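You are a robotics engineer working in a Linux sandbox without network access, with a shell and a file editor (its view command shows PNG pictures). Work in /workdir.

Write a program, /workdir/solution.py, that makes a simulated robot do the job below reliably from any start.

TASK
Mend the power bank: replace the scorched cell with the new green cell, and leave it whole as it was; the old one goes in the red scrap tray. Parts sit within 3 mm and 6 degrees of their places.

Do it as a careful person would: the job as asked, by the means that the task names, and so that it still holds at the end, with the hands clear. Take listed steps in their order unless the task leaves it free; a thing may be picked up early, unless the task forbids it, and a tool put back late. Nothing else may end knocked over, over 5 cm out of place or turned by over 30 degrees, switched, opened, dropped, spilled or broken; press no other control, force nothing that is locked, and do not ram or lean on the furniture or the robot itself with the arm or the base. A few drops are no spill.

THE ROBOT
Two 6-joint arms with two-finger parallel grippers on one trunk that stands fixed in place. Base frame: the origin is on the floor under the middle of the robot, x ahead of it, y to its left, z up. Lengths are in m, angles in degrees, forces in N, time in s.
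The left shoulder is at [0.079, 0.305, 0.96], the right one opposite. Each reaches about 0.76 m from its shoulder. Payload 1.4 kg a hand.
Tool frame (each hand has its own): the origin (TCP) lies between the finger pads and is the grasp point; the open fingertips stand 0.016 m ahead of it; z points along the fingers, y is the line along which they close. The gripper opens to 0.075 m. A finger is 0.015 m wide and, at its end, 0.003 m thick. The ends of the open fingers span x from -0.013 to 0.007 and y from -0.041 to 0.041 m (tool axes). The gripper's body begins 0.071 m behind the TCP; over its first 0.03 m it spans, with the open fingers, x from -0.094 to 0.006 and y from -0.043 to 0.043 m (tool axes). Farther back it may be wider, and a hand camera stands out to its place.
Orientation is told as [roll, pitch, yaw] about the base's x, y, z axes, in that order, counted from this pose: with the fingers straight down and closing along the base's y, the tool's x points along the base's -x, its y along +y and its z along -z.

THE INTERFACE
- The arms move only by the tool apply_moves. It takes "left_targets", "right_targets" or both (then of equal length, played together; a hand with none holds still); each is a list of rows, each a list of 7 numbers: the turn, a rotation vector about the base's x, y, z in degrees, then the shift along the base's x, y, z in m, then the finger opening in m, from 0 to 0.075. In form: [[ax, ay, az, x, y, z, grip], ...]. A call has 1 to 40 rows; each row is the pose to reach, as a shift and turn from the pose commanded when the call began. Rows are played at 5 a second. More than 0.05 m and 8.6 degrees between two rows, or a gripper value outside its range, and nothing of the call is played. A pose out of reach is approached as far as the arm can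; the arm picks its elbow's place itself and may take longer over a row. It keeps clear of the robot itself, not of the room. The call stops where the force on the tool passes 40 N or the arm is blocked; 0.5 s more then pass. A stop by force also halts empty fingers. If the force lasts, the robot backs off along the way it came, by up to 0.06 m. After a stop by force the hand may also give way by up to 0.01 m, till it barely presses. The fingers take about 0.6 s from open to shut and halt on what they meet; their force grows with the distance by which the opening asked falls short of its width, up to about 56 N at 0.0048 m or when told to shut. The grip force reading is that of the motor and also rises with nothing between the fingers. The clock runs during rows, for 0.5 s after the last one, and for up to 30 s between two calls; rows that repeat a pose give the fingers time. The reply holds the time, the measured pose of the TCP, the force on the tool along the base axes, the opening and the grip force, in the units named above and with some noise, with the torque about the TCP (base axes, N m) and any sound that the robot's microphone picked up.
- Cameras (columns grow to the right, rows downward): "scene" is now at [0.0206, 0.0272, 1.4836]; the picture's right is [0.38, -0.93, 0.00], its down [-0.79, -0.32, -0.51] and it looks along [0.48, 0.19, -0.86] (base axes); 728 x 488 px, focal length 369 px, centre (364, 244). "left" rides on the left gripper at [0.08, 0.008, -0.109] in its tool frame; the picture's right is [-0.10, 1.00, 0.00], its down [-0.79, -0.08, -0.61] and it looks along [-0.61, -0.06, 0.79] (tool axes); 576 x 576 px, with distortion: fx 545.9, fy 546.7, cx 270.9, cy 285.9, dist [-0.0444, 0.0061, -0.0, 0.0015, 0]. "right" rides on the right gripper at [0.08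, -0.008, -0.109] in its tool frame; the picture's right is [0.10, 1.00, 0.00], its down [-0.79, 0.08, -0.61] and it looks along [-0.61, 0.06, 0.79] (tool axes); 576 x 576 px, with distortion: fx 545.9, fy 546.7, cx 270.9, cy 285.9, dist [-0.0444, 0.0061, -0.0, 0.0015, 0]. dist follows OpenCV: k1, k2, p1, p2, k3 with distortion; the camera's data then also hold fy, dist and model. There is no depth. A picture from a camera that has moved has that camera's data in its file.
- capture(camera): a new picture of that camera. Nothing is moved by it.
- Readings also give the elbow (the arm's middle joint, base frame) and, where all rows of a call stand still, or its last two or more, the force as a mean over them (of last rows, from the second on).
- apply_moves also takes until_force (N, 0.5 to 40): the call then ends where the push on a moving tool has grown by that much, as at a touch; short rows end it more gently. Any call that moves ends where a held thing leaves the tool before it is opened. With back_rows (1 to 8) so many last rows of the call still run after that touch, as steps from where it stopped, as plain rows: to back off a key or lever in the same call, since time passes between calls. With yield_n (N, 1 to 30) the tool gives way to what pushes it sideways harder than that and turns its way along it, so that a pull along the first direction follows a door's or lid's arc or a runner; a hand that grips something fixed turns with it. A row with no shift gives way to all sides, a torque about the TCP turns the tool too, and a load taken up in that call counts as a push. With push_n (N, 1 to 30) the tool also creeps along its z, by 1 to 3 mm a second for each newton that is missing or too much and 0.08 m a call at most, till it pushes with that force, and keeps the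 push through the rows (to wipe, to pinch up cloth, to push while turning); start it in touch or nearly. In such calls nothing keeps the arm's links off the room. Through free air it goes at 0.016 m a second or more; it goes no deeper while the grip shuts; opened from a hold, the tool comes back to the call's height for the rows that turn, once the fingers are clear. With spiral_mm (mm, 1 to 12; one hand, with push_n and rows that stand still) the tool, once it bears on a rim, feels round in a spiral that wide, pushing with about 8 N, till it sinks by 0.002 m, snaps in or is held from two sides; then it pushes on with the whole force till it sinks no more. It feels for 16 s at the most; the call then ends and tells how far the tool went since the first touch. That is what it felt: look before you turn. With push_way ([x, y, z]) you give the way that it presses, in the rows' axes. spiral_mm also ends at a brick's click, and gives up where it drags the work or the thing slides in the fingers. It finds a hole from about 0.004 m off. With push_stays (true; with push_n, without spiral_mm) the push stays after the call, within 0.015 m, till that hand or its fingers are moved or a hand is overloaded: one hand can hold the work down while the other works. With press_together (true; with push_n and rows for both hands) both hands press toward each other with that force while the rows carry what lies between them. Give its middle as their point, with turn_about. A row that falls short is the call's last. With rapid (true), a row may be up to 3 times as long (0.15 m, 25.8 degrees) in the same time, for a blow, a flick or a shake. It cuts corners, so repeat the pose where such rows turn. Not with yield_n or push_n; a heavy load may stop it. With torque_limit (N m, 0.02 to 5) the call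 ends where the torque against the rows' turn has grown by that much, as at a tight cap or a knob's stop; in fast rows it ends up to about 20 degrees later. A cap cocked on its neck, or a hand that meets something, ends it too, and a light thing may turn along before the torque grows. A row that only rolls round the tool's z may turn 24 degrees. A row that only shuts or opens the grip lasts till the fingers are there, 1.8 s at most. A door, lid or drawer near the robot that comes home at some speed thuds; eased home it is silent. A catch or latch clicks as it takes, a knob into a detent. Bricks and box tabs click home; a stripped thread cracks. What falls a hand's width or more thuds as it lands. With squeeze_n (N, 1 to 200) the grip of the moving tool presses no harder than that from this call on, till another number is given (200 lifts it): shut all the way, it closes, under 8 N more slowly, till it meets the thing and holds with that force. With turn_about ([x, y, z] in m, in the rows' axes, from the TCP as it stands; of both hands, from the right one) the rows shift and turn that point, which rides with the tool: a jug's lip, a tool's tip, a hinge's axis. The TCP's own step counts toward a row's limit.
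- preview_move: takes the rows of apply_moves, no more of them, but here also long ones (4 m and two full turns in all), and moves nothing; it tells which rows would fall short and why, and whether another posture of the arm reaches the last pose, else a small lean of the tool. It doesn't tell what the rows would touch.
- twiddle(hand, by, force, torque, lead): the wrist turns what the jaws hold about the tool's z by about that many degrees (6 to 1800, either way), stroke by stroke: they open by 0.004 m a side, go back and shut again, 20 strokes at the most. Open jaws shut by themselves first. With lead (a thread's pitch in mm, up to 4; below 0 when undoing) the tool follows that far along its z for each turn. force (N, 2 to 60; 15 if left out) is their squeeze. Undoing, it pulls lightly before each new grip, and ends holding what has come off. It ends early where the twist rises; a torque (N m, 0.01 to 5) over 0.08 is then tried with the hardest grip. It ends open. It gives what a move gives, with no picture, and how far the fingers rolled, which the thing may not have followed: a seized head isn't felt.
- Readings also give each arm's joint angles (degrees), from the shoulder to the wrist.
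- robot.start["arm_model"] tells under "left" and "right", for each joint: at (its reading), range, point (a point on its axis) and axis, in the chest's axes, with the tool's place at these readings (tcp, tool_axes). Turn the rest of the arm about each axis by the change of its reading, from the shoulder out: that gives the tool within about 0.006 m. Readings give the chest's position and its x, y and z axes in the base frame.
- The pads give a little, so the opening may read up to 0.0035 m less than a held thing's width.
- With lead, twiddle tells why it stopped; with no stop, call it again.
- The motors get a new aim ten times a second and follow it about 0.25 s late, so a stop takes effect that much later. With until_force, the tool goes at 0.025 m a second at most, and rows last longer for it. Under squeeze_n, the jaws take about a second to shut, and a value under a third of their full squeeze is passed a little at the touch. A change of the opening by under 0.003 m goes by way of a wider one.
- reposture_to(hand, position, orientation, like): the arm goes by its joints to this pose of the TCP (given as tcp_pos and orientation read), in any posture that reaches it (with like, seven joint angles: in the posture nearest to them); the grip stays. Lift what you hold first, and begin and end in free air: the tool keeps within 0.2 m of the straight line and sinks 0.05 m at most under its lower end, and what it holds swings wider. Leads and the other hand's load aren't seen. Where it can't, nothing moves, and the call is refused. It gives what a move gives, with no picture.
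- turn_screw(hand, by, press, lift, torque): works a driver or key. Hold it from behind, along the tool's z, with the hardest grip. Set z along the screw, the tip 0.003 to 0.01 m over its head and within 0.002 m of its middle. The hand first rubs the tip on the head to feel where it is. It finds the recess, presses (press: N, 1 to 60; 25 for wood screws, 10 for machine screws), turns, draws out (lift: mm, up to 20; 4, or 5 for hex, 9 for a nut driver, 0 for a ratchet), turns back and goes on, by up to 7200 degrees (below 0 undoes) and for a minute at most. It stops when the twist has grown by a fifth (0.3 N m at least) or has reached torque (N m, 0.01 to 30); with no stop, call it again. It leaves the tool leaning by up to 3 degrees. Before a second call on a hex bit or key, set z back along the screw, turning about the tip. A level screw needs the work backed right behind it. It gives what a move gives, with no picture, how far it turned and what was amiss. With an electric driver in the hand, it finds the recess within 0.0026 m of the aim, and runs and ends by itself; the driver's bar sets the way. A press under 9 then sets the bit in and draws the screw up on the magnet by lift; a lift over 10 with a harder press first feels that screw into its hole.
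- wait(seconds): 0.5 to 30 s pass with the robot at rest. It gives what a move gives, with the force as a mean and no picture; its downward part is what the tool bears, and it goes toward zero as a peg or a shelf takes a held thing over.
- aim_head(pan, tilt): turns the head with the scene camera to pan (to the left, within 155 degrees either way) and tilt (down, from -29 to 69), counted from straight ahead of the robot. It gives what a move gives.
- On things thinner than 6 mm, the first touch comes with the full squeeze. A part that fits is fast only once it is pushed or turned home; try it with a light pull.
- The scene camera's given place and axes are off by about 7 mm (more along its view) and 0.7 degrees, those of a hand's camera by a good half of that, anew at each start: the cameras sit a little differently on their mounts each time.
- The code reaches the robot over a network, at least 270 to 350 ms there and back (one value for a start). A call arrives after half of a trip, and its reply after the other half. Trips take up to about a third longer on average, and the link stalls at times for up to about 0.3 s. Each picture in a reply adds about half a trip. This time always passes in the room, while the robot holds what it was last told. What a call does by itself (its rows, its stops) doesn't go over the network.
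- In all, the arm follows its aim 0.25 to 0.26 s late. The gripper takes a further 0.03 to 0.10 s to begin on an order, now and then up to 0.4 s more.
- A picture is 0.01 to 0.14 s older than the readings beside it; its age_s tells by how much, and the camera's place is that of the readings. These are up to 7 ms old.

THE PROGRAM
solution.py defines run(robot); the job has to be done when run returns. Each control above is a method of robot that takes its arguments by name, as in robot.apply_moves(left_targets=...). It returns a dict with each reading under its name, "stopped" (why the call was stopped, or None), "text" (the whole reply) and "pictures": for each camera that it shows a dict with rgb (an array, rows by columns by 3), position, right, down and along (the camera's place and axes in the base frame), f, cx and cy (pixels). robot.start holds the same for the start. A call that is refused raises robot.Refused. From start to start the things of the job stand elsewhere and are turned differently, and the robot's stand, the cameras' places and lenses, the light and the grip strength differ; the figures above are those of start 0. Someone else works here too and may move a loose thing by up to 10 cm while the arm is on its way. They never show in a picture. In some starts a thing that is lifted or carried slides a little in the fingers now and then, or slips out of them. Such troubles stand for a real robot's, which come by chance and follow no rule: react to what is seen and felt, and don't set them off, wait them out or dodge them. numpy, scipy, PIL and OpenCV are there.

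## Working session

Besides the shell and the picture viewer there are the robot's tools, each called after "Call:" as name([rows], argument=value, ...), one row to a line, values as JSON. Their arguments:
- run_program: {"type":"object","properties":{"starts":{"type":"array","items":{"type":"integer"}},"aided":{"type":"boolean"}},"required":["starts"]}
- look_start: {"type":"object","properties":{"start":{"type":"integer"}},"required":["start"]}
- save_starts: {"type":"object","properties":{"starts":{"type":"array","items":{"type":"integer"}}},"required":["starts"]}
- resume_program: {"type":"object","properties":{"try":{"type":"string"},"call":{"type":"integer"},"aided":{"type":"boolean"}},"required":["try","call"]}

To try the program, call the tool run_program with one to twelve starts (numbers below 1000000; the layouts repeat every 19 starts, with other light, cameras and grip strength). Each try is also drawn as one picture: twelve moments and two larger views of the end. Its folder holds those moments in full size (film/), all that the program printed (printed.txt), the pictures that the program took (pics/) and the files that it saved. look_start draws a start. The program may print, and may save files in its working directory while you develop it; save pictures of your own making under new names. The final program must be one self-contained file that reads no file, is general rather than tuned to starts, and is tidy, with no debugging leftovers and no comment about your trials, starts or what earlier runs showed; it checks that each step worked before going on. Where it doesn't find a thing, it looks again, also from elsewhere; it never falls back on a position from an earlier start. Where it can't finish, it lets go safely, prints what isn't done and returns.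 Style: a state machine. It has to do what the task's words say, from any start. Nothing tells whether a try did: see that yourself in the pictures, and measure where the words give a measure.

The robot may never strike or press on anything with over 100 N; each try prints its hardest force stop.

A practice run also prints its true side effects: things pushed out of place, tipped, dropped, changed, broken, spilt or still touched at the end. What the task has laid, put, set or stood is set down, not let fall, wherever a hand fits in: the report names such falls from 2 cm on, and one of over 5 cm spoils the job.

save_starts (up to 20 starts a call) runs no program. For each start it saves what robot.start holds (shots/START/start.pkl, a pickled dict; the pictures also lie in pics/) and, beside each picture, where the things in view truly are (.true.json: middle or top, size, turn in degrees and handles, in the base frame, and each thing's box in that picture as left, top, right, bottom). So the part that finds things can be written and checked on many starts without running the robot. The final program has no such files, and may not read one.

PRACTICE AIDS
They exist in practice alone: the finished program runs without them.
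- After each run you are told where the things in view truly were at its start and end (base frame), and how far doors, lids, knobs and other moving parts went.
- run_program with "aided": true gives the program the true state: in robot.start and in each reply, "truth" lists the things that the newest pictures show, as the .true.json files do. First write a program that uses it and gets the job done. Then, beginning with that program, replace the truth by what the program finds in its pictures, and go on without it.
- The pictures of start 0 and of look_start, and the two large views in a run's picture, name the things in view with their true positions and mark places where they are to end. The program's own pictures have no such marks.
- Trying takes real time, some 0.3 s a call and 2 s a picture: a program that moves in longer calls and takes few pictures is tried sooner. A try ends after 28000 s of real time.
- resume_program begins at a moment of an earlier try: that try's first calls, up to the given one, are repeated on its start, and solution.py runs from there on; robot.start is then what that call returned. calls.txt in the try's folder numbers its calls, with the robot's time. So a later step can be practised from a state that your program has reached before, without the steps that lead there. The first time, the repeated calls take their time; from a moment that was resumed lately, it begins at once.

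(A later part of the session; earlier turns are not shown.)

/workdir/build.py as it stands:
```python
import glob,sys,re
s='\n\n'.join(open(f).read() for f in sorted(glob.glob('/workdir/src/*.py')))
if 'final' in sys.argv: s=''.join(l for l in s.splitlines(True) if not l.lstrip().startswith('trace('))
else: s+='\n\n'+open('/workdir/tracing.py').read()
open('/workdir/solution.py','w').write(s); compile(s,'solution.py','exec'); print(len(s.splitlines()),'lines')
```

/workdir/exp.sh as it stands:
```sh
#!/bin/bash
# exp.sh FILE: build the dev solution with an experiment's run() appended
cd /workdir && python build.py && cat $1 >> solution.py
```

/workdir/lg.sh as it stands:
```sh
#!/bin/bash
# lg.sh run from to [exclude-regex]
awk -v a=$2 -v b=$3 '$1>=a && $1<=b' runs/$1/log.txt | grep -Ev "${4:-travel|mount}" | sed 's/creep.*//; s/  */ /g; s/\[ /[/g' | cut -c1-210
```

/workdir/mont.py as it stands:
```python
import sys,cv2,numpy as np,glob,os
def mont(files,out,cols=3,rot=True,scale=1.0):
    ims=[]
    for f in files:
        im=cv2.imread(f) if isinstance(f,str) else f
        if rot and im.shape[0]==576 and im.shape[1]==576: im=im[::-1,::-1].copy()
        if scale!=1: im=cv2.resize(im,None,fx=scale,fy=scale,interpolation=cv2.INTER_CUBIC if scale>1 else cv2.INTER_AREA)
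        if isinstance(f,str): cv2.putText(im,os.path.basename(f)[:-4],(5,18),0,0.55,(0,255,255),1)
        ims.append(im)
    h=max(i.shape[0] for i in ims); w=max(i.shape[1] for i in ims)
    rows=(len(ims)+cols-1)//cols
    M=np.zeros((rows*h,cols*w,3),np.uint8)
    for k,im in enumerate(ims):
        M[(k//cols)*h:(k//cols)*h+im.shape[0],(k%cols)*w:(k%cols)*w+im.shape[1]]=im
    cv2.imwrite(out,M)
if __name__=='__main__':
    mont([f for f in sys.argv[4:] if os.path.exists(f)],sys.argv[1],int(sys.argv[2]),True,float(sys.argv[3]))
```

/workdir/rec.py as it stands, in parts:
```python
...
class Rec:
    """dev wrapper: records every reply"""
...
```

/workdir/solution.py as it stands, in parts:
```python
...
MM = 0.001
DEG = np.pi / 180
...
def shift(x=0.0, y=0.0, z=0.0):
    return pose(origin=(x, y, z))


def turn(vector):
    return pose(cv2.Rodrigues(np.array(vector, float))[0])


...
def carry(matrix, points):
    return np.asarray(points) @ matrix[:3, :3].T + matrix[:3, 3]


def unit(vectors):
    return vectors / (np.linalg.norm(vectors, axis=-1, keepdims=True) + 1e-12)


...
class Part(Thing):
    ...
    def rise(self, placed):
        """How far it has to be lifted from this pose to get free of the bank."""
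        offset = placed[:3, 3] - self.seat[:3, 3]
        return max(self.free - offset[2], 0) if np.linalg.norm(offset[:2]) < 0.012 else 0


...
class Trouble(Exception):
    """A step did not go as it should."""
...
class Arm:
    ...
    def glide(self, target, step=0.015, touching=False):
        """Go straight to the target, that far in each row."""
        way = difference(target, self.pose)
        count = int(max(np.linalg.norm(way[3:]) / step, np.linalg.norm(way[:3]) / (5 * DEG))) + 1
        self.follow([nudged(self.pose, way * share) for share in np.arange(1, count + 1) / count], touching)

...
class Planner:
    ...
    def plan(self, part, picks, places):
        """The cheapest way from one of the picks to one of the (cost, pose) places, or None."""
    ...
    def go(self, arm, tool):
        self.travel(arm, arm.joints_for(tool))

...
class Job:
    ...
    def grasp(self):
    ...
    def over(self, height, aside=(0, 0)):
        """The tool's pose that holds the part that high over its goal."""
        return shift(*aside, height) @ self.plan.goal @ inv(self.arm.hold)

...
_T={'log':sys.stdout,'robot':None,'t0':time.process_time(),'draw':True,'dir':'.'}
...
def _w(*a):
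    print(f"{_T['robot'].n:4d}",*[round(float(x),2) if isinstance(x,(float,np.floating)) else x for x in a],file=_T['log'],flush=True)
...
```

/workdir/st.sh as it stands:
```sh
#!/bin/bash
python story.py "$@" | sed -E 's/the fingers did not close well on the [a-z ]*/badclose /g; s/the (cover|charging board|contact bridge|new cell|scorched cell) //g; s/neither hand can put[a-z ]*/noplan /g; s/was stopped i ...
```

Call:
run_program(starts=[285,286,287,291,292,294,296,297,300,301,302,303], aided=true)

```text
start 285: the program ran to its end; ended at 504 s after 241 calls; force stops 0; side effects: none; picture: runs/029_start285/film.png
truly, at the start (base frame, m): new green cell middle [0.456, 0.149, 0.763], turned -107.0 degrees; blue cover middle [0.467, 0.283, 0.807], turned -45.0 degrees; red scrap tray top [0.269, 0.368, 0.734], turned -45.0 degrees; red scrap tray middle [0.269, 0.368, 0.742], turned -45.0 degrees; power bank leaflet middle [0.614, 0.469, 0.863], turned -50.0 degrees; wooden monitor holder middle [0.255, 0.728, 0.739], turned -45.0 degrees; zoom lens middle [0.042, 0.686, 0.776], turned -45.0 degrees
truly, at the end (base frame, m): blue cover middle [0.467, 0.283, 0.807], turned -45.0 degrees; scorched cell middle [0.271, 0.366, 0.767], turned -65.0 degrees; red scrap tray top [0.269, 0.368, 0.734], turned -45.0 degrees; red scrap tray middle [0.269, 0.368, 0.742], turned -45.0 degrees; small monitor middle [0.255, 0.728, 0.775], turned -45.0 degrees; wooden monitor holder middle [0.255, 0.728, 0.739], turned -45.0 degrees
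The power bank is mended.

start 286: the program ran to its end; ended at 560 s after 272 calls; force stops 0; side effects: none; picture: runs/029_start286/film.png
truly, at the start (base frame, m): new green cell middle [0.495, 0.121, 0.763], turned 28.0 degrees; blue cover middle [0.48, -0.03, 0.807], turned -90.0 degrees; red scrap tray top [0.354, -0.076, 0.734], turned 15.0 degrees; red scrap tray middle [0.354, -0.076, 0.742], turned 15.0 degrees; white cell holder middle [0.41, -0.21, 0.739], turned -90.0 degrees
truly, at the end (base frame, m): green cell middle [0.48, 0.002, 0.783], turned -90.0 degrees; orange contact bridge middle [0.48, -0.03, 0.82], turned -90.0 degrees; blue cover middle [0.48, -0.03, 0.807], turned -90.0 degrees; scorched cell middle [0.352, -0.073, 0.767], turned -86.0 degrees; red scrap tray top [0.354, -0.076, 0.734], turned 15.0 degrees; white cell holder middle [0.41, -0.21, 0.739], turned -90.0 degrees; silver lens adapter middle [0.465, 0.475, 0.742], turned -90.0 degrees; red column knob middle [0.55, 0.475, 0.739], turned -90.0 degrees; red scrap tray middle [0.354, -0.076, 0.742], turned 15.0 degrees; blue camera middle [0.55, 0.555, 0.75], turned -90.0 degrees; small monitor middle [0.645, 0.435, 0.775], turned -90.0 degrees
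The power bank is mended.

start 287: the program ran to its end; ended at 509 s after 241 calls; force stops 0; side effects: none; picture: runs/029_start287/film.png
truly, at the start (base frame, m): new green cell middle [0.457, 0.403, 0.763], turned 137.0 degrees; blue cover middle [0.431, 0.247, 0.807], turned -45.0 degrees; red scrap tray top [0.233, 0.332, 0.734], turned -45.0 degrees; red scrap tray middle [0.233, 0.332, 0.742], turned -45.0 degrees; power bank leaflet middle [0.584, 0.496, 0.863], turned -53.0 degrees; white cell holder middle [0.509, 0.071, 0.739], turned -45.0 degrees; silver lens adapter middle [0.064, 0.594, 0.742], turned -45.0 degrees; red column knob middle [0.124, 0.654, 0.739], turned -45.0 degrees
truly, at the end (base frame, m): blue cover middle [0.431, 0.247, 0.807], turned -45.0 degrees; scorched cell middle [0.265, 0.328, 0.767], turned 95.0 degrees; red scrap tray top [0.233, 0.332, 0.734], turned -45.0 degrees; red scrap tray middle [0.233, 0.332, 0.742], turned -45.0 degrees; small monitor middle [0.219, 0.693, 0.775], turned -45.0 degrees; wooden monitor holder middle [0.219, 0.693, 0.739], turned -45.0 degrees; zoom lens middle [0.007, 0.651, 0.776], turned -45.0 degrees; power bank leaflet middle [0.584, 0.496, 0.863], turned -53.0 degrees
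The power bank is mended.

start 291: the program ran to its end; ended at 521 s after 258 calls; force stops 0; side effects: none; picture: runs/029_start291/film.png
truly, at the start (base frame, m): new green cell middle [0.43, 0.131, 0.763], turned 168.0 degrees; blue cover middle [0.431, 0.247, 0.807], turned -45.0 degrees; red scrap tray top [0.233, 0.332, 0.734], turned -45.0 degrees; red scrap tray middle [0.233, 0.332, 0.742], turned -45.0 degrees; power bank leaflet middle [0.635, 0.406, 0.863], turned -64.0 degrees; silver lens adapter middle [0.064, 0.594, 0.742], turned -45.0 degrees; white cell holder middle [0.509, 0.071, 0.739], turned -45.0 degrees
truly, at the end (base frame, m): blue cover middle [0.431, 0.247, 0.807], turned -45.0 degrees; scorched cell middle [0.251, 0.311, 0.767], turned -85.0 degrees; red scrap tray top [0.233, 0.332, 0.734], turned -45.0 degrees; red scrap tray middle [0.233, 0.332, 0.742], turned -45.0 degrees; small monitor middle [0.219, 0.693, 0.775], turned -45.0 degrees; wooden monitor holder middle [0.219, 0.693, 0.739], turned -45.0 degrees; zoom lens middle [0.007, 0.651, 0.776], turned -45.0 degrees; power bank leaflet middle [0.635, 0.406, 0.863], turned -64.0 degrees
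The power bank is mended.

start 292: the program ran to its end; ended at 629 s after 261 calls; force stops 0; side effects: none; picture: runs/029_start292/film.png
truly, at the start (base frame, m): new green cell middle [0.33, 0.456, 0.763], turned 105.0 degrees; blue cover middle [0.396, 0.354, 0.807], turned -45.0 degrees; red scrap tray middle [0.198, 0.438, 0.742], turned -45.0 degrees; power bank leaflet middle [0.583, 0.602, 0.863], turned -40.0 degrees; small monitor middle [0.184, 0.799, 0.775], turned -45.0 degrees; white cell holder middle [0.474, 0.177, 0.739], turned -45.0 degrees; wooden monitor holder middle [0.184, 0.799, 0.739], turned -45.0 degrees; silver lens adapter middle [0.028, 0.7, 0.742], turned -45.0 degrees; red column knob middle [0.088, 0.76, 0.739], turned -45.0 degrees
truly, at the end (base frame, m): blue cover middle [0.396, 0.354, 0.807], turned -45.0 degrees; scorched cell middle [0.197, 0.439, 0.767], turned -1.0 degrees; red scrap tray top [0.198, 0.438, 0.734], turned -45.0 degrees; red scrap tray middle [0.198, 0.438, 0.742], turned -45.0 degrees; small monitor middle [0.184, 0.799, 0.775], turned -45.0 degrees; zoom lens middle [-0.028, 0.757, 0.776], turned -45.0 degrees
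The power bank is mended.

start 294: the program ran to its end; ended at 517 s after 234 calls; force stops 0; side effects: none; picture: runs/029_start294/film.png
truly, at the start (base frame, m): new green cell middle [0.571, 0.231, 0.763], turned 94.0 degrees; blue cover middle [0.396, 0.354, 0.807], turned -45.0 degrees; red scrap tray top [0.198, 0.438, 0.734], turned -45.0 degrees; red scrap tray middle [0.198, 0.438, 0.742], turned -45.0 degrees; white cell holder middle [0.474, 0.177, 0.739], turned -45.0 degrees
truly, at the end (base frame, m): blue cover middle [0.396, 0.354, 0.807], turned -45.0 degrees; scorched cell middle [0.228, 0.433, 0.767], turned 115.0 degrees; red scrap tray top [0.198, 0.438, 0.734], turned -45.0 degrees; red scrap tray middle [0.198, 0.438, 0.742], turned -45.0 degrees; small monitor middle [0.184, 0.799, 0.775], turned -45.0 degrees; zoom lens middle [-0.028, 0.757, 0.776], turned -45.0 degrees
The power bank is mended.

start 296: the program ran to its end; ended at 570 s after 248 calls; force stops 0; side effects: none; picture: runs/029_start296/film.png
truly, at the start (base frame, m): new green cell middle [0.489, 0.32, 0.763], turned -81.0 degrees; blue cover middle [0.431, 0.247, 0.807], turned -45.0 degrees; red scrap tray top [0.353, 0.195, 0.734], turned -60.0 degrees; red scrap tray middle [0.353, 0.195, 0.742], turned -60.0 degrees; white cell holder middle [0.509, 0.071, 0.739], turned -45.0 degrees; power bank leaflet middle [0.556, 0.483, 0.863], turned -43.0 degrees; silver lens adapter middle [0.064, 0.594, 0.742], turned -45.0 degrees; zoom lens middle [0.007, 0.651, 0.776], turned -45.0 degrees
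truly, at the end (base frame, m): blue cover middle [0.431, 0.247, 0.807], turned -45.0 degrees; scorched cell middle [0.353, 0.195, 0.767], turned -41.0 degrees; red scrap tray top [0.353, 0.195, 0.734], turned -60.0 degrees; small monitor middle [0.219, 0.693, 0.775], turned -45.0 degrees; wooden monitor holder middle [0.219, 0.693, 0.739], turned -45.0 degrees; zoom lens middle [0.007, 0.651, 0.776], turned -45.0 degrees; power bank leaflet middle [0.556, 0.483, 0.863], turned -43.0 degrees; red scrap tray middle [0.353, 0.195, 0.742], turned -60.0 degrees
The power bank is mended.

start 297: the program ran to its end; ended at 498 s after 230 calls; force stops 0; side effects: none; picture: runs/029_start297/film.png
truly, at the start (base frame, m): new green cell middle [0.578, 0.287, 0.763], turned 108.0 degrees; blue cover middle [0.431, 0.318, 0.807], turned -45.0 degrees; red scrap tray top [0.233, 0.403, 0.734], turned -45.0 degrees; red scrap tray middle [0.233, 0.403, 0.742], turned -45.0 degrees; power bank leaflet middle [0.626, 0.455, 0.863], turned -41.0 degrees; white cell holder middle [0.509, 0.141, 0.739], turned -45.0 degrees
truly, at the end (base frame, m): blue cover middle [0.431, 0.318, 0.807], turned -45.0 degrees; scorched cell middle [0.251, 0.386, 0.767], turned 95.0 degrees; red scrap tray top [0.233, 0.403, 0.734], turned -45.0 degrees; red scrap tray middle [0.233, 0.403, 0.742], turned -45.0 degrees; small monitor middle [0.219, 0.764, 0.775], turned -45.0 degrees; zoom lens middle [0.007, 0.721, 0.776], turned -45.0 degrees
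The power bank is mended.

start 300: the program ran to its end; ended at 553 s after 242 calls; force stops 0; side effects: none; picture: runs/029_start300/film.png
truly, at the start (base frame, m): new green cell middle [0.449, -0.176, 0.763], turned 121.0 degrees; blue cover middle [0.53, -0.18, 0.807], turned -90.0 degrees; red scrap tray top [0.45, 0.02, 0.734], turned -90.0 degrees; red scrap tray middle [0.45, 0.02, 0.742], turned -90.0 degrees; white cell holder middle [0.46, -0.36, 0.739], turned -90.0 degrees
truly, at the end (base frame, m): new green cell middle [0.53, -0.19, 0.783], turned 121.0 degrees; blue cover middle [0.53, -0.18, 0.807], turned -90.0 degrees; scorched cell middle [0.451, 0.025, 0.767], turned -90.0 degrees; red scrap tray top [0.45, 0.02, 0.734], turned -90.0 degrees; zoom lens middle [0.515, 0.405, 0.776], turned -90.0 degrees; silver lens adapter middle [0.515, 0.325, 0.742], turned -90.0 degrees; white cell holder middle [0.46, -0.36, 0.739], turned -90.0 degrees; red column knob middle [0.6, 0.325, 0.739], turned -90.0 degrees; blue camera middle [0.6, 0.405, 0.75], turned -90.0 degrees; focus arm middle [0.556, 0.51, 0.744], turned -90.0 degrees; red scrap tray middle [0.45, 0.02, 0.742], turned -90.0 degrees
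The power bank is mended.

start 301: the program ran to its end; ended at 561 s after 244 calls; force stops 0; side effects: none; picture: runs/029_start301/film.png
truly, at the start (base frame, m): new green cell middle [0.624, 0.029, 0.763], turned 75.0 degrees; blue cover middle [0.502, 0.247, 0.807], turned -45.0 degrees; red scrap tray top [0.453, 0.131, 0.734], turned -78.0 degrees; red scrap tray middle [0.453, 0.131, 0.742], turned -78.0 degrees; white cell holder middle [0.58, 0.071, 0.739], turned -45.0 degrees; wooden monitor holder middle [0.29, 0.693, 0.739], turned -45.0 degrees
truly, at the end (base frame, m): blue cover middle [0.502, 0.247, 0.807], turned -45.0 degrees; scorched cell middle [0.454, 0.13, 0.767], turned -38.0 degrees; red scrap tray top [0.453, 0.131, 0.734], turned -78.0 degrees; small monitor middle [0.29, 0.693, 0.775], turned -45.0 degrees; wooden monitor holder middle [0.29, 0.693, 0.739], turned -45.0 degrees; focus arm middle [0.032, 0.753, 0.744], turned -45.0 degrees
approach: the charging board is not where it was
The power bank is mended.

start 302: the program ran to its end; ended at 570 s after 274 calls; force stops 0; side effects: none; picture: runs/029_start302/film.png
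truly, at the start (base frame, m): new green cell middle [0.405, -0.122, 0.763], turned -22.0 degrees; blue cover middle [0.48, -0.13, 0.807], turned -90.0 degrees; red scrap tray top [0.4, 0.07, 0.734], turned -90.0 degrees; red scrap tray middle [0.4, 0.07, 0.742], turned -90.0 degrees; white cell holder middle [0.41, -0.31, 0.739], turned -90.0 degrees; power bank leaflet middle [0.668, -0.146, 0.863], turned -93.0 degrees
truly, at the end (base frame, m): new green cell middle [0.48, -0.141, 0.783], turned -22.0 degrees; blue cover middle [0.48, -0.13, 0.807], turned -90.0 degrees; scorched cell middle [0.401, 0.072, 0.767], turned -89.0 degrees; red scrap tray top [0.4, 0.07, 0.734], turned -90.0 degrees; white cell holder middle [0.41, -0.31, 0.739], turned -90.0 degrees; zoom lens middle [0.465, 0.455, 0.776], turned -90.0 degrees; silver lens adapter middle [0.465, 0.375, 0.742], turned -90.0 degrees; red column knob middle [0.55, 0.375, 0.739], turned -90.0 degrees; red scrap tray middle [0.4, 0.07, 0.742], turned -90.0 degrees; blue camera middle [0.55, 0.455, 0.75], turned -90.0 degrees; focus arm middle [0.506, 0.56, 0.744], turned -90.0 degrees; small monitor middle [0.645, 0.335, 0.775], turned -90.0 degrees
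The power bank is mended.

start 303: the program ran to its end; ended at 530 s after 237 calls; force stops 0; side effects: none; picture: runs/029_start303/film.png
truly, at the start (base frame, m): new green cell middle [0.482, 0.334, 0.763], turned -37.0 degrees; blue cover middle [0.431, 0.318, 0.807], turned -45.0 degrees; red scrap tray top [0.233, 0.403, 0.734], turned -45.0 degrees; red scrap tray middle [0.233, 0.403, 0.742], turned -45.0 degrees; white cell holder middle [0.509, 0.141, 0.739], turned -45.0 degrees; power bank leaflet middle [0.584, 0.557, 0.863], turned -52.0 degrees
truly, at the end (base frame, m): blue cover middle [0.431, 0.318, 0.807], turned -45.0 degrees; scorched cell middle [0.234, 0.403, 0.767], turned 95.0 degrees; red scrap tray top [0.233, 0.403, 0.734], turned -45.0 degrees; red scrap tray middle [0.233, 0.403, 0.742], turned -45.0 degrees; zoom lens middle [0.007, 0.721, 0.776], turned -45.0 degrees; power bank leaflet middle [0.584, 0.557, 0.863], turned -52.0 degrees
The power bank is mended.
```

```bash
cd /workdir && ./st.sh 029 | cut -c1-200 | grep -E '!|MOVED' ; cat > e5.py <<'E'

class DropJob(Job):
    """lets parts go at low heights: while lifting, lowering or arriving"""
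    def due(self,mode):
        k=self.total-len(self.steps)
        if self.drops.get(k)!=mode: return False
        del self.drops[k]; return True
    def fling(self,target,step,tag):
        a,p=self.arm,self.part
        _w('DROP',tag,p.name,(carry(p.pose,p.middle)/MM).round())
        a.grip=self.plan.grasp.opening
        try: a.glide(target,step)
        except Trouble as e: _w('  (fling)',e)
        a.grip=0; a.gap=0
        raise Trouble('slipped out of the fingers')
    def lift(self):
        if self.due('lift'):
            a,p,g=self.arm,self.part,self.rng; r=p.rise(p.pose); p.seated=False
            a.glide(shift(z=g.uniform(.01,min(r+.018,.05) if r else .04))@a.pose,3*MM,touching=True)
            self.fling(shift(*(g.normal(0,.012,2)*(not r)),.015)@a.pose,3*MM if r else 6*MM,'lift')
        return super().lift()
    def carry_over(self):
        if self.due('down'):
            a,g=self.arm,self.rng; end=self.over(.02)@turn(np.r_[g.normal(0,5,2),0]*DEG); d=unit((a.pose-end)[:3,3]*(1,1,0))*g.uniform(0,.06)
            self.planner.go(a,shift(*d[:2],.025)@end); self.fling(end,.016,'down')
        return super().carry_over()
    def aim(self):
        if self.due('down'):
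            a,g=self.arm,self.rng; a.glide(self.over(self.part.guided+g.uniform(0,.015),g.normal(0,.002,2)),4*MM); self.fling(a.pose,.003,'seat')
        return super().aim()
def run(robot):
    robot=Rec(robot); _T['robot']=robot; _T['log']=open('log.txt','w'); _T['looks']=open('looks.pkl','wb')
    j=DropJob(robot); j.rng=g=np.random.default_rng(int(robot.start['pictures']['scene']['rgb'].sum()))
    j.drops={int(k):g.choice(['lift','down']) for k in g.permutation(8)[:NDROPS]}; j.total=8
    import contextlib,io,traceback
    try:
        with contextlib.redirect_stdout(_T['log']): j.run()
        print('left',len(j.steps))
    except Exception: traceback.print_exc(file=_T['log']); _T['log'].flush(); print('CRASH')
    robot.aim_head(pan=-150,tilt=-25)
E
./exp.sh e5.py; echo 'NDROPS=4' >> solution.py
```

```text
# 029_start301 cpu 118 (+z0 m0.51 [49 -117 37]) l7>+z0 (+z0 m0.66 [240 -70 32]) l1>+z0 !171 gone (+z0 m0.80 [-206 -41 9]) l2>+z0
2062 lines
```

Call:
run_program(starts=[304,305,306,307,308,309,311,312,314,317,318,322], aided=true)

```text
start 304: the program ran to its end; ended at 759 s after 325 calls; force stops 0; side effects: none; picture: runs/030_start304/film.png
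truly, at the start (base frame, m): new green cell middle [0.456, 0.149, 0.763], turned -107.0 degrees; blue cover middle [0.467, 0.283, 0.807], turned -45.0 degrees; red scrap tray top [0.269, 0.368, 0.734], turned -45.0 degrees; red scrap tray middle [0.269, 0.368, 0.742], turned -45.0 degrees; power bank leaflet middle [0.614, 0.469, 0.863], turned -50.0 degrees; small monitor middle [0.255, 0.728, 0.775], turned -45.0 degrees; wooden monitor holder middle [0.255, 0.728, 0.739], turned -45.0 degrees
truly, at the end (base frame, m): blue cover middle [0.467, 0.283, 0.807], turned -45.0 degrees; power bank leaflet middle [0.614, 0.469, 0.863], turned -50.0 degrees
left 0

start 305: the program ran to its end; ended at 829 s after 360 calls; force stops 0; side effects: none; picture: runs/030_start305/film.png
truly, at the start (base frame, m): new green cell middle [0.495, 0.121, 0.763], turned 28.0 degrees; blue cover middle [0.48, -0.03, 0.807], turned -90.0 degrees; red scrap tray top [0.354, -0.076, 0.734], turned 15.0 degrees; red scrap tray middle [0.354, -0.076, 0.742], turned 15.0 degrees; white cell holder middle [0.41, -0.21, 0.739], turned -90.0 degrees
truly, at the end (base frame, m): green cell middle [0.48, 0.002, 0.783], turned -90.0 degrees; orange contact bridge middle [0.48, -0.03, 0.82], turned -90.0 degrees; charging board middle [0.48, -0.03, 0.834], turned -90.0 degrees; blue cover middle [0.48, -0.03, 0.807], turned -90.0 degrees; scorched cell middle [0.354, -0.072, 0.767], turned -86.0 degrees; red scrap tray top [0.354, -0.076, 0.734], turned 15.0 degrees; white cell holder middle [0.41, -0.21, 0.739], turned -90.0 degrees; red scrap tray middle [0.354, -0.076, 0.742], turned 15.0 degrees
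left 0

start 306: the program ran to its end; ended at 777 s after 347 calls; force stops 0; side effects: none; picture: runs/030_start306/film.png
truly, at the start (base frame, m): new green cell middle [0.457, 0.403, 0.763], turned 137.0 degrees; blue cover middle [0.431, 0.247, 0.807], turned -45.0 degrees; red scrap tray top [0.233, 0.332, 0.734], turned -45.0 degrees; red scrap tray middle [0.233, 0.332, 0.742], turned -45.0 degrees; power bank leaflet middle [0.584, 0.496, 0.863], turned -53.0 degrees; silver lens adapter middle [0.064, 0.594, 0.742], turned -45.0 degrees; small monitor middle [0.219, 0.693, 0.775], turned -45.0 degrees; wooden monitor holder middle [0.219, 0.693, 0.739], turned -45.0 degrees; white cell holder middle [0.509, 0.071, 0.739], turned -45.0 degrees
truly, at the end (base frame, m): blue cover middle [0.431, 0.247, 0.807], turned -45.0 degrees; power bank leaflet middle [0.584, 0.496, 0.863], turned -53.0 degrees
left 0

start 307: the program ran to its end; ended at 803 s after 344 calls; force stops 0; side effects: none; picture: runs/030_start307/film.png
truly, at the start (base frame, m): new green cell middle [0.29, -0.147, 0.763], turned 127.0 degrees; blue cover middle [0.48, -0.03, 0.807], turned -90.0 degrees; red scrap tray top [0.4, 0.17, 0.734], turned -90.0 degrees; white cell holder middle [0.41, -0.21, 0.739], turned -90.0 degrees; red scrap tray middle [0.4, 0.17, 0.742], turned -90.0 degrees; power bank leaflet middle [0.693, -0.106, 0.863], turned -70.0 degrees
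truly, at the end (base frame, m): blue cover middle [0.48, -0.03, 0.807], turned -90.0 degrees; red scrap tray top [0.4, 0.17, 0.734], turned -90.0 degrees; white cell holder middle [0.41, -0.21, 0.739], turned -90.0 degrees; red scrap tray middle [0.4, 0.17, 0.742], turned -90.0 degrees
left 0

start 308: the program ran to its end; ended at 730 s after 244 calls; force stops 0; side effects: none; picture: runs/030_start308/film.png
truly, at the start (base frame, m): new green cell middle [0.511, -0.172, 0.763], turned 179.0 degrees; blue cover middle [0.48, -0.03, 0.807], turned -90.0 degrees; red scrap tray top [0.4, 0.17, 0.734], turned -90.0 degrees; red scrap tray middle [0.4, 0.17, 0.742], turned -90.0 degrees; white cell holder middle [0.41, -0.21, 0.739], turned -90.0 degrees
truly, at the end (base frame, m): green cell middle [0.48, 0.002, 0.783], turned -90.0 degrees; green cell middle [0.48, -0.02, 0.783], turned -90.0 degrees; new green cell middle [0.541, -0.042, 0.739], turned 34.0 degrees; green cell middle [0.48, -0.062, 0.783], turned -90.0 degrees; orange contact bridge middle [0.49, -0.289, 0.734], turned -149.0 degrees; charging board middle [0.323, -0.179, 0.738], turned -90.0 degrees; blue cover middle [0.364, -0.031, 0.769], turned -90.0 degrees; white cell holder middle [0.41, -0.21, 0.739], turned -90.0 degrees
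left 4

start 309: the program ran to its end; ended at 1225 s after 479 calls; force stops 0; side effects: none; picture: runs/030_start309/film.png
truly, at the start (base frame, m): new green cell middle [0.48, -0.171, 0.763], turned -26.0 degrees; blue cover middle [0.48, -0.03, 0.807], turned -90.0 degrees; red scrap tray top [0.4, 0.17, 0.734], turned -90.0 degrees; white cell holder middle [0.41, -0.21, 0.739], turned -90.0 degrees; red scrap tray middle [0.4, 0.17, 0.742], turned -90.0 degrees; power bank leaflet middle [0.66, -0.032, 0.863], turned -84.0 degrees
truly, at the end (base frame, m): new green cell middle [0.481, -0.041, 0.783], turned 143.0 degrees; blue cover middle [0.48, -0.03, 0.807], turned -90.0 degrees; red scrap tray top [0.4, 0.17, 0.734], turned -90.0 degrees; white cell holder middle [0.41, -0.21, 0.739], turned -90.0 degrees; red scrap tray middle [0.4, 0.17, 0.742], turned -90.0 degrees
left 0

start 311: the program ran to its end; ended at 1105 s after 420 calls; force stops 0; side effects: none; picture: runs/030_start311/film.png
truly, at the start (base frame, m): new green cell middle [0.33, 0.456, 0.763], turned 105.0 degrees; blue cover middle [0.396, 0.354, 0.807], turned -45.0 degrees; red scrap tray top [0.198, 0.438, 0.734], turned -45.0 degrees; red scrap tray middle [0.198, 0.438, 0.742], turned -45.0 degrees; white cell holder middle [0.474, 0.177, 0.739], turned -45.0 degrees
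truly, at the end (base frame, m): blue cover middle [0.396, 0.354, 0.807], turned -45.0 degrees
left 0

start 312: the simulator could not run this start; take another

start 314: the program ran to its end; ended at 961 s after 378 calls; force stops 0; side effects: none; picture: runs/030_start314/film.png
truly, at the start (base frame, m): new green cell middle [0.606, 0.275, 0.763], turned 98.0 degrees; blue cover middle [0.502, 0.247, 0.807], turned -45.0 degrees; red scrap tray top [0.457, 0.122, 0.734], turned 162.0 degrees; red scrap tray middle [0.457, 0.122, 0.742], turned 162.0 degrees; white cell holder middle [0.58, 0.071, 0.739], turned -45.0 degrees
truly, at the end (base frame, m): green cell middle [0.48, 0.27, 0.783], turned -45.0 degrees; green cell middle [0.495, 0.255, 0.783], turned -47.0 degrees; green cell middle [0.525, 0.225, 0.783], turned -45.0 degrees; orange contact bridge middle [0.494, 0.18, 0.734], turned -33.0 degrees; blue cover middle [0.346, 0.247, 0.769], turned -45.0 degrees; scorched cell middle [0.462, 0.122, 0.767], turned -38.0 degrees; red scrap tray top [0.46, 0.123, 0.734], turned 161.0 degrees
left 3

start 317: the program ran to its end; ended at 881 s after 372 calls; force stops 0; side effects: none; picture: runs/030_start317/film.png
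truly, at the start (base frame, m): new green cell middle [0.366, -0.136, 0.763], turned 108.0 degrees; blue cover middle [0.48, -0.03, 0.807], turned -90.0 degrees; red scrap tray top [0.4, 0.17, 0.734], turned -90.0 degrees; red scrap tray middle [0.4, 0.17, 0.742], turned -90.0 degrees; white cell holder middle [0.41, -0.21, 0.739], turned -90.0 degrees
truly, at the end (base frame, m): green cell middle [0.48, 0.001, 0.783], turned -90.0 degrees; orange contact bridge middle [0.48, -0.03, 0.82], turned -90.0 degrees; charging board middle [0.48, -0.03, 0.834], turned -90.0 degrees; blue cover middle [0.48, -0.03, 0.807], turned -90.0 degrees; white cell holder middle [0.41, -0.21, 0.739], turned -90.0 degrees
left 0

start 318: the program ran to its end; ended at 1074 s after 429 calls; force stops 0; side effects: none; picture: runs/030_start318/film.png
truly, at the start (base frame, m): new green cell middle [0.278, -0.134, 0.763], turned 117.0 degrees; blue cover middle [0.48, -0.03, 0.807], turned -90.0 degrees; red scrap tray top [0.4, 0.17, 0.734], turned -90.0 degrees; white cell holder middle [0.41, -0.21, 0.739], turned -90.0 degrees; red scrap tray middle [0.4, 0.17, 0.742], turned -90.0 degrees
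truly, at the end (base frame, m): green cell middle [0.48, 0.002, 0.783], turned -90.0 degrees; orange contact bridge middle [0.48, -0.03, 0.82], turned -90.0 degrees; charging board middle [0.48, -0.03, 0.834], turned -90.0 degrees; blue cover middle [0.48, -0.03, 0.807], turned -90.0 degrees; white cell holder middle [0.41, -0.21, 0.739], turned -90.0 degrees
left 0

start 322: the program ran to its end; ended at 791 s after 343 calls; force stops 0; side effects: none; picture: runs/030_start322/film.png
truly, at the start (base frame, m): new green cell middle [0.482, 0.334, 0.763], turned -37.0 degrees; blue cover middle [0.431, 0.318, 0.807], turned -45.0 degrees; red scrap tray top [0.233, 0.403, 0.734], turned -45.0 degrees; red scrap tray middle [0.233, 0.403, 0.742], turned -45.0 degrees; power bank leaflet middle [0.584, 0.557, 0.863], turned -52.0 degrees; white cell holder middle [0.509, 0.141, 0.739], turned -45.0 degrees
truly, at the end (base frame, m): blue cover middle [0.431, 0.318, 0.807], turned -45.0 degrees; power bank leaflet middle [0.584, 0.557, 0.863], turned -52.0 degrees
left 0
```

```bash
cd /workdir && ls runs/030_start312 2>/dev/null | head -3; [ -f runs/030_start312/log.txt ] || rm -rf runs/030_start312; ./st.sh 030 | cut -c1-330 | sed 's/ !\([0-9]*\) slip//'
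```

```text
f0006.jpg
f0008.jpg
f0010.jpg
# 030_start304 cpu 162 
  25 DROP down cover [-33 -136 84] (+z0 m0.80 [-13 -139 39]) l2>+z0 
  69 DROP down charging board [-143 61 53] (+z0 m0.87 [-142 57 9]) l2>+z0 (+z0 m0.63 [87 -102 33]) l1>+z0 
  186 DROP lift contact bridge [131 -172 27] (+z0 m0.90 [130 -171 5]) l2>+z0 
  273 DROP lift cover [-36 -137 56] (+z0 m0.76 [-46 -139 39]) l1>+z0
# 030_start305 cpu 189 
  51 DROP lift charging board [0 -1 113] (+z0 m0.84 [1 0 105]) r5>+z0 
  91 DROP lift contact bridge [2 -2 111] (+z12 m0.92 [-51 -149 12]) r3>+z0 (+z0 m0.59 [44 -125 38]) r5>+z0 (+z0 m0.71 [-153 17 33]) r5>+z0 
  206 DROP lift contact bridge [275 -96 25] (+z0 m0.86 [275 -96 3]) r5>+z0 
  263 DROP lift charging board [-110 -113 32] (+z0 m0.87 [-111 -113 9]) l9>+z0 (+z0 m0.67 [-110 -112 8]) r3>+z0
# 030_start306 cpu 177 
  94 DROP down scorched cell [-156 -77 83] (+x35 m0.66 [-181 -89 14]) l32>+x0 (+x0 m0.63 [-198 -77 14]) l2>+z0 
  184 DROP seat contact bridge [2 4 115] (+z0 m0.84 [18 108 5]) l1>+z0 
  241 DROP seat charging board [2 -1 117] (+z0 m0.86 [-0 -0 105]) l3>+z0 
  292 DROP lift cover [7 -115 74] (+z0 m0.81 [7 -118 38]) l1>+z0
# 030_start307 cpu 166 !48 badclose 
  84 DROP lift contact bridge [0 0 109] (+z0 m0.96 [0 -0 90]) r6>+z0 (+z0 m0.53 [-177 -80 40]) r3>+z0 (+z0 m0.67 [118 -190 32]) r3>+z0 
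  186 DROP lift contact bridge [244 -152 30] (+z0 m0.91 [244 -152 3]) r4>+z0 
  239 DROP lift charging board [196 28 37] (+z0 m0.91 [196 26 7]) r4>+z0 
  291 DROP lift cover [-2 -113 65] (+z0 m0.73 [1 -120 39]) r3>+z0
# 030_start308 cpu 276 
  27 DROP down cover [3 -94 84] (+z0 m0.89 [5 -70 39]) r2>+z0 
  72 DROP lift charging board [0 -1 112] (+z0 m0.86 [1 1 105]) r7>+z0 (+z1 m0.62 [-208 -74 37]) r4>+z0 
  177 DROP seat new cell [13 -3 94] (+y0 m0.50 [-76 111 9]) l112>+x0 !198 gone (+z15 m0.57 [-12 90 39]) l5>+z0 (+z29 m0.50 [-11 89 34]) l30>+z0 !224 badclose (+y34 m0.73 [13 61 8]) !232 noplan (+y34 m0.70 [14 61 8]) (+y34 m0.72 [16 61 9])
# 030_start309 cpu 412 !47 badclose 
  83 DROP lift contact bridge [0 -1 108] (+z0 m0.97 [0 -0 90]) r6>+z0 
  125 DROP lift scorched cell [11 -2 88] (+y0 m0.84 [188 29 8]) r6>+z0 !146 gone (-y0 m0.80 [123 26 9]) r57>+x0 !162 badclose (+x0 m0.77 [123 26 9]) r58>+x0 (+x0 m0.77 [124 27 8]) r59>+x0 (+x0 m0.85 [271 -114 7]) r28>+x0 !245 nostay (+x0 m0.64 [-208 -71 15]) l25>+x1 
  266 DROP down new cell [218 29 56] (+x8 m0.85 [260 22 9]) r26>+z0 (+z0 m0.82 [231 21 32]) r3>+z0 
  346 DROP lift contact bridge [-147 -178 41] (+z0 m0.92 [-147 -177 6]) r4>+z0
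# 030_start311 cpu 703 
  23 DROP down cover [31 -69 83] (+y0 m0.81 [14 -90 14]) l23>+y0 SHOVE@41 (+y0 m0.90 [132 -56 15]) l13>-z24 SHOVE@62 !66 slip (+y0 m0.78 [139 -75 14]) l10>-z32 SHOVE@81 (-z0 m0.64 [212 44 38]) l23>-x0 (-x0 m0.81 [1 -122 57]) l8>+z0 
  160 DROP lift charging board [-0 -1 115] (+z37 m0.86 [0 -7 108]) l4>+z0 (+z0 m0.57 [-176 -62 36]) l2>+z0 
  245 DROP lift new cell [-119 24 62] (+z0 m0.84 [-119 21 33]) l2>+z0 
  336 DROP lift charging board [15 -116 37] (+z0 m0.82 [15 -116 9]) l3>+z0
# 030_start312 cpu 1679 
  25 DROP down cover [54 -104 85] (+z0 m0.83 [41 -110 39]) l2>+z0 
  95 DROP down contact bridge [-160 130 50] (+z0 m0.83 [-158 131 6]) l4>+z0 
  141 DROP lift scorched cell [10 0 70] (+z2 m0.60 [-0 0 62]) l3>+z0 (+z0 m0.62 [-193 -82 38]) l3>+z0 
  192 MOVED scrap tray 
  227 MOVED scrap tray 
  267 DROP seat charging board [2 2 117] (-z0 m0.79 [9 64 8]) !282 noplan 
# 030_start314 cpu 392 
  19 DROP lift cover [-1 -1 117] (+z0 m0.84 [1 -0 77]) l4>+z0 
  59 DROP lift charging board [-0 -0 121] (+z0 m0.82 [2 0 103]) l4>+z0 (+z0 m0.49 [58 -119 38]) l3>+z0 
  161 DROP seat new cell [15 1 81] (+z9 m0.89 [5 0 75]) l4>+z0 (+z10 m0.77 [3 2 75]) l1>+z0 
  226 DROP seat contact bridge [-2 -1 114] (+z0 m0.47 [47 -52 4]) !237 noplan (+z19 m0.70 [37 -48 19]) l32>+z0 !254 something holds the left arm back !262 gone (+z0 m0.86 [42 -53 4]) l2>+z0 !361 noplan (+z0 m0.83 [42 -53 4]) (+z0 m0.78 [43 -54 4]) (+z0 m0.78 [43 -53 4])
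# 030_start317 cpu 343 
  67 DROP lift contact bridge [-0 1 117] (+z0 m0.96 [-0 -0 90]) r6>+z0 (+z0 m0.62 [-207 -72 36]) r3>+z0 
  135 DROP lift new cell [104 -115 56] (+z0 m0.83 [107 -107 32]) r3>+z0 
  199 DROP seat contact bridge [2 0 109] (+z0 m0.90 [3 120 4]) r43>+z0 (+z0 m0.86 [238 -131 3]) l11>+z0 
  287 DROP lift charging board [201 31 27] (+z0 m0.90 [199 31 7]) r4>+z0
# 030_start318 cpu 351 
  24 DROP down cover [0 -62 84] (-y0 m0.74 [-35 -90 15]) r20>-z40 SHOVE@40 (-z0 m0.64 [-5 -130 39]) l29>-x0 (-x0 m0.68 [57 -111 58]) r9>+z0 !130 badclose 
  145 DROP lift charging board [-0 -0 119] (+z0 m0.81 [1 0 105]) r6>+z0 (+z1 m0.63 [-210 -75 37]) r3>+z0 
  267 DROP lift contact bridge [-63 -169 27] (+z0 m0.88 [-63 -169 5]) l5>+z0 (+z0 m0.46 [-63 -169 5]) r4>+z0 
  349 DROP lift cover [260 60 73] (+z0 m0.79 [260 59 37]) r14>+z0 (+z0 m0.88 [216 36 37]) r2>+z0
# 030_start322 cpu 168 (+z0 m0.73 [26 46 33]) l2>+z0 
  69 DROP lift contact bridge [-0 1 101] (+z0 m0.73 [25 47 32]) l4>+z0 (+z0 m0.43 [-177 -80 39]) l5>+z0 
  169 DROP lift contact bridge [153 -153 30] (+z0 m0.90 [153 -148 4]) l2>+z0 
  227 DROP seat charging board [-1 2 121] (+z0 m0.86 [-46 65 8]) l10>+z0 
  294 DROP lift cover [4 -116 57] (+z0 m0.88 [4 -116 38]) l1>+z0
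```

```bash
cd /workdir && ls runs/030_start312 | grep -v jpg; ls -la --time-style=full-iso runs/030_start312/log.txt runs/030_start312/solution.py runs/030_start311/log.txt runs/030_start311/film.png; ./lg.sh 030_start312 264 400 "mount|vise|next_step|travel" | cut -c1-150| tail -32; f(){ ls runs/$1/f0*.jpg | tail -$2 | head -$3; }; python mont.py v/a.png 3 0.42 $(f 030_start308 2 1) $(f 030_start312 2 1) $(f 030_start314 2 1) $(f 030_start308 1 1) $(f 030_start312 1 1) $(f 030_start314 1 1)
```

```text
log.txt
looks.pkl
pics
printed.txt
rec.pkl
solution.py
-rw-r--r-- 1 agent agent 1174398 1970-01-01 00:00:00.000000000 +0000 runs/030_start311/film.png
-rw-r--r-- 1 agent agent   71706 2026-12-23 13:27:28.427403515 +0000 runs/030_start311/log.txt
-rw-r--r-- 1 agent agent   51317 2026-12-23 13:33:29.339387307 +0000 runs/030_start312/log.txt
-rw-r--r-- 1 agent agent  109052 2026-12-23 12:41:38.089567708 +0000 runs/030_start312/solution.py
 264 mv l 2 t 589.6 [-2.4 0.4 126.6] F [-0.4, -0.3, -0.8] gap 20.9 31.6 
 265 mv l 2 t 590.9 [-2.7 -0. 128.2] F [3.3, 0.2, 0.2] gap 20.9 31.7 
 266 hold charging board 0.82 [-1.32 -0.04 0.1 0.49 -0.16 0.31] 0.82 [-1.47 -0.03 0.1 0.5 -0.19 0.29] mid [-0.42 -0.05 117.14] TRUE [-0.71 0.71 118. ]
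 266 == aim charging board in the power bank cpu 134
 267 mv l 2 t 593.1 [-0.2 1.6 128. ] F [0.8, -0.1, -0.3] gap 20.9 31.8 
 267 DROP seat charging board [2. 2. 117.]
 268 mv l 2 t 594.8 [-0.5 1.3 127.7] F [-0.4, -0.3, -0.3] gap 42.9 0.0 
 268 TROUBLE slipped out of the fingers
 268 == recover charging board in the power bank cpu 134
 268 == take_stock charging board in the power bank cpu 134
 269 mv l 2 t 596.0 [0.2 2.2 127.8] F [0.9, -0.1, -0.1] gap 18.9 0.0 
 270 mv l 5 t 597.8 [-0.2 2.1 128. ] F [-0.4, -0.1, -0.1] gap 43.9 0.0 
 271 mv l 8 t 600.3 [-17.4 3.6 172.4] F [1.1, -0.4, -0.8] gap 43.9 0.0 
 272 mv l 25 t 606.4 [-275.8 -111.9 283.6] F [1.2, -0.2, 0.0] gap 43.9 0.1 
 274 measure scrap tray True 0.96 15 [-0.01 0. 0.38 0.09 -0.21 -0.04] mid [-203.75 -79.6 12.01] TRUE [-199.4 -79.2 12. ] yaw 0.0 tilt 0
 274 measure cover True 0.85 31 [-0.03 -0.03 0.06 0.08 0.02 0.05] mid [65.34 -119.13 39.2 ] TRUE [63.64 -117.38 39. ] yaw 0.0 tilt 0
 274 == search charging board in the power bank cpu 135
 276 sightings charging board TRUE [7.78 64.35 8. ] yaw 3.0 tilt 180
 277 mv l 30 t 622.0 [-46. 77.5 106. ] F [-1.3, -0.4, 0.7] gap 74.9 0.2 
 278 sightings charging board TRUE [7.78 64.35 8. ] yaw 3.0 tilt 180
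 279 mv l 19 t 636.0 [-21.7 -76.8 104.4] F [0.0, 0.6, -0.1] gap 74.9 0.0 
 280 sightings charging board TRUE [7.78 64.35 8. ] yaw 3.0 tilt 180
 281 mv l 11 t 643.4 [35.7 9.4 105.5] F [0.7, 0.0, 0.6] gap 74.9 0.1 
 282 sightings charging board | -z0 s0.76 m0.79 [9. 64. 8.] | -z6 s0.61 m0.78 [6. 60. 17.] TRUE [7.78 64.35 8. ] yaw 3.0 tilt 180
 282 == choose charging board in the power bank cpu 157
 282 plan charging board NONE
 282 TROUBLE neither hand can put the charging board in the power bank
 282 == recover charging board in the power bank cpu 1679
 282 == search charging board in the power bank cpu 1679
```

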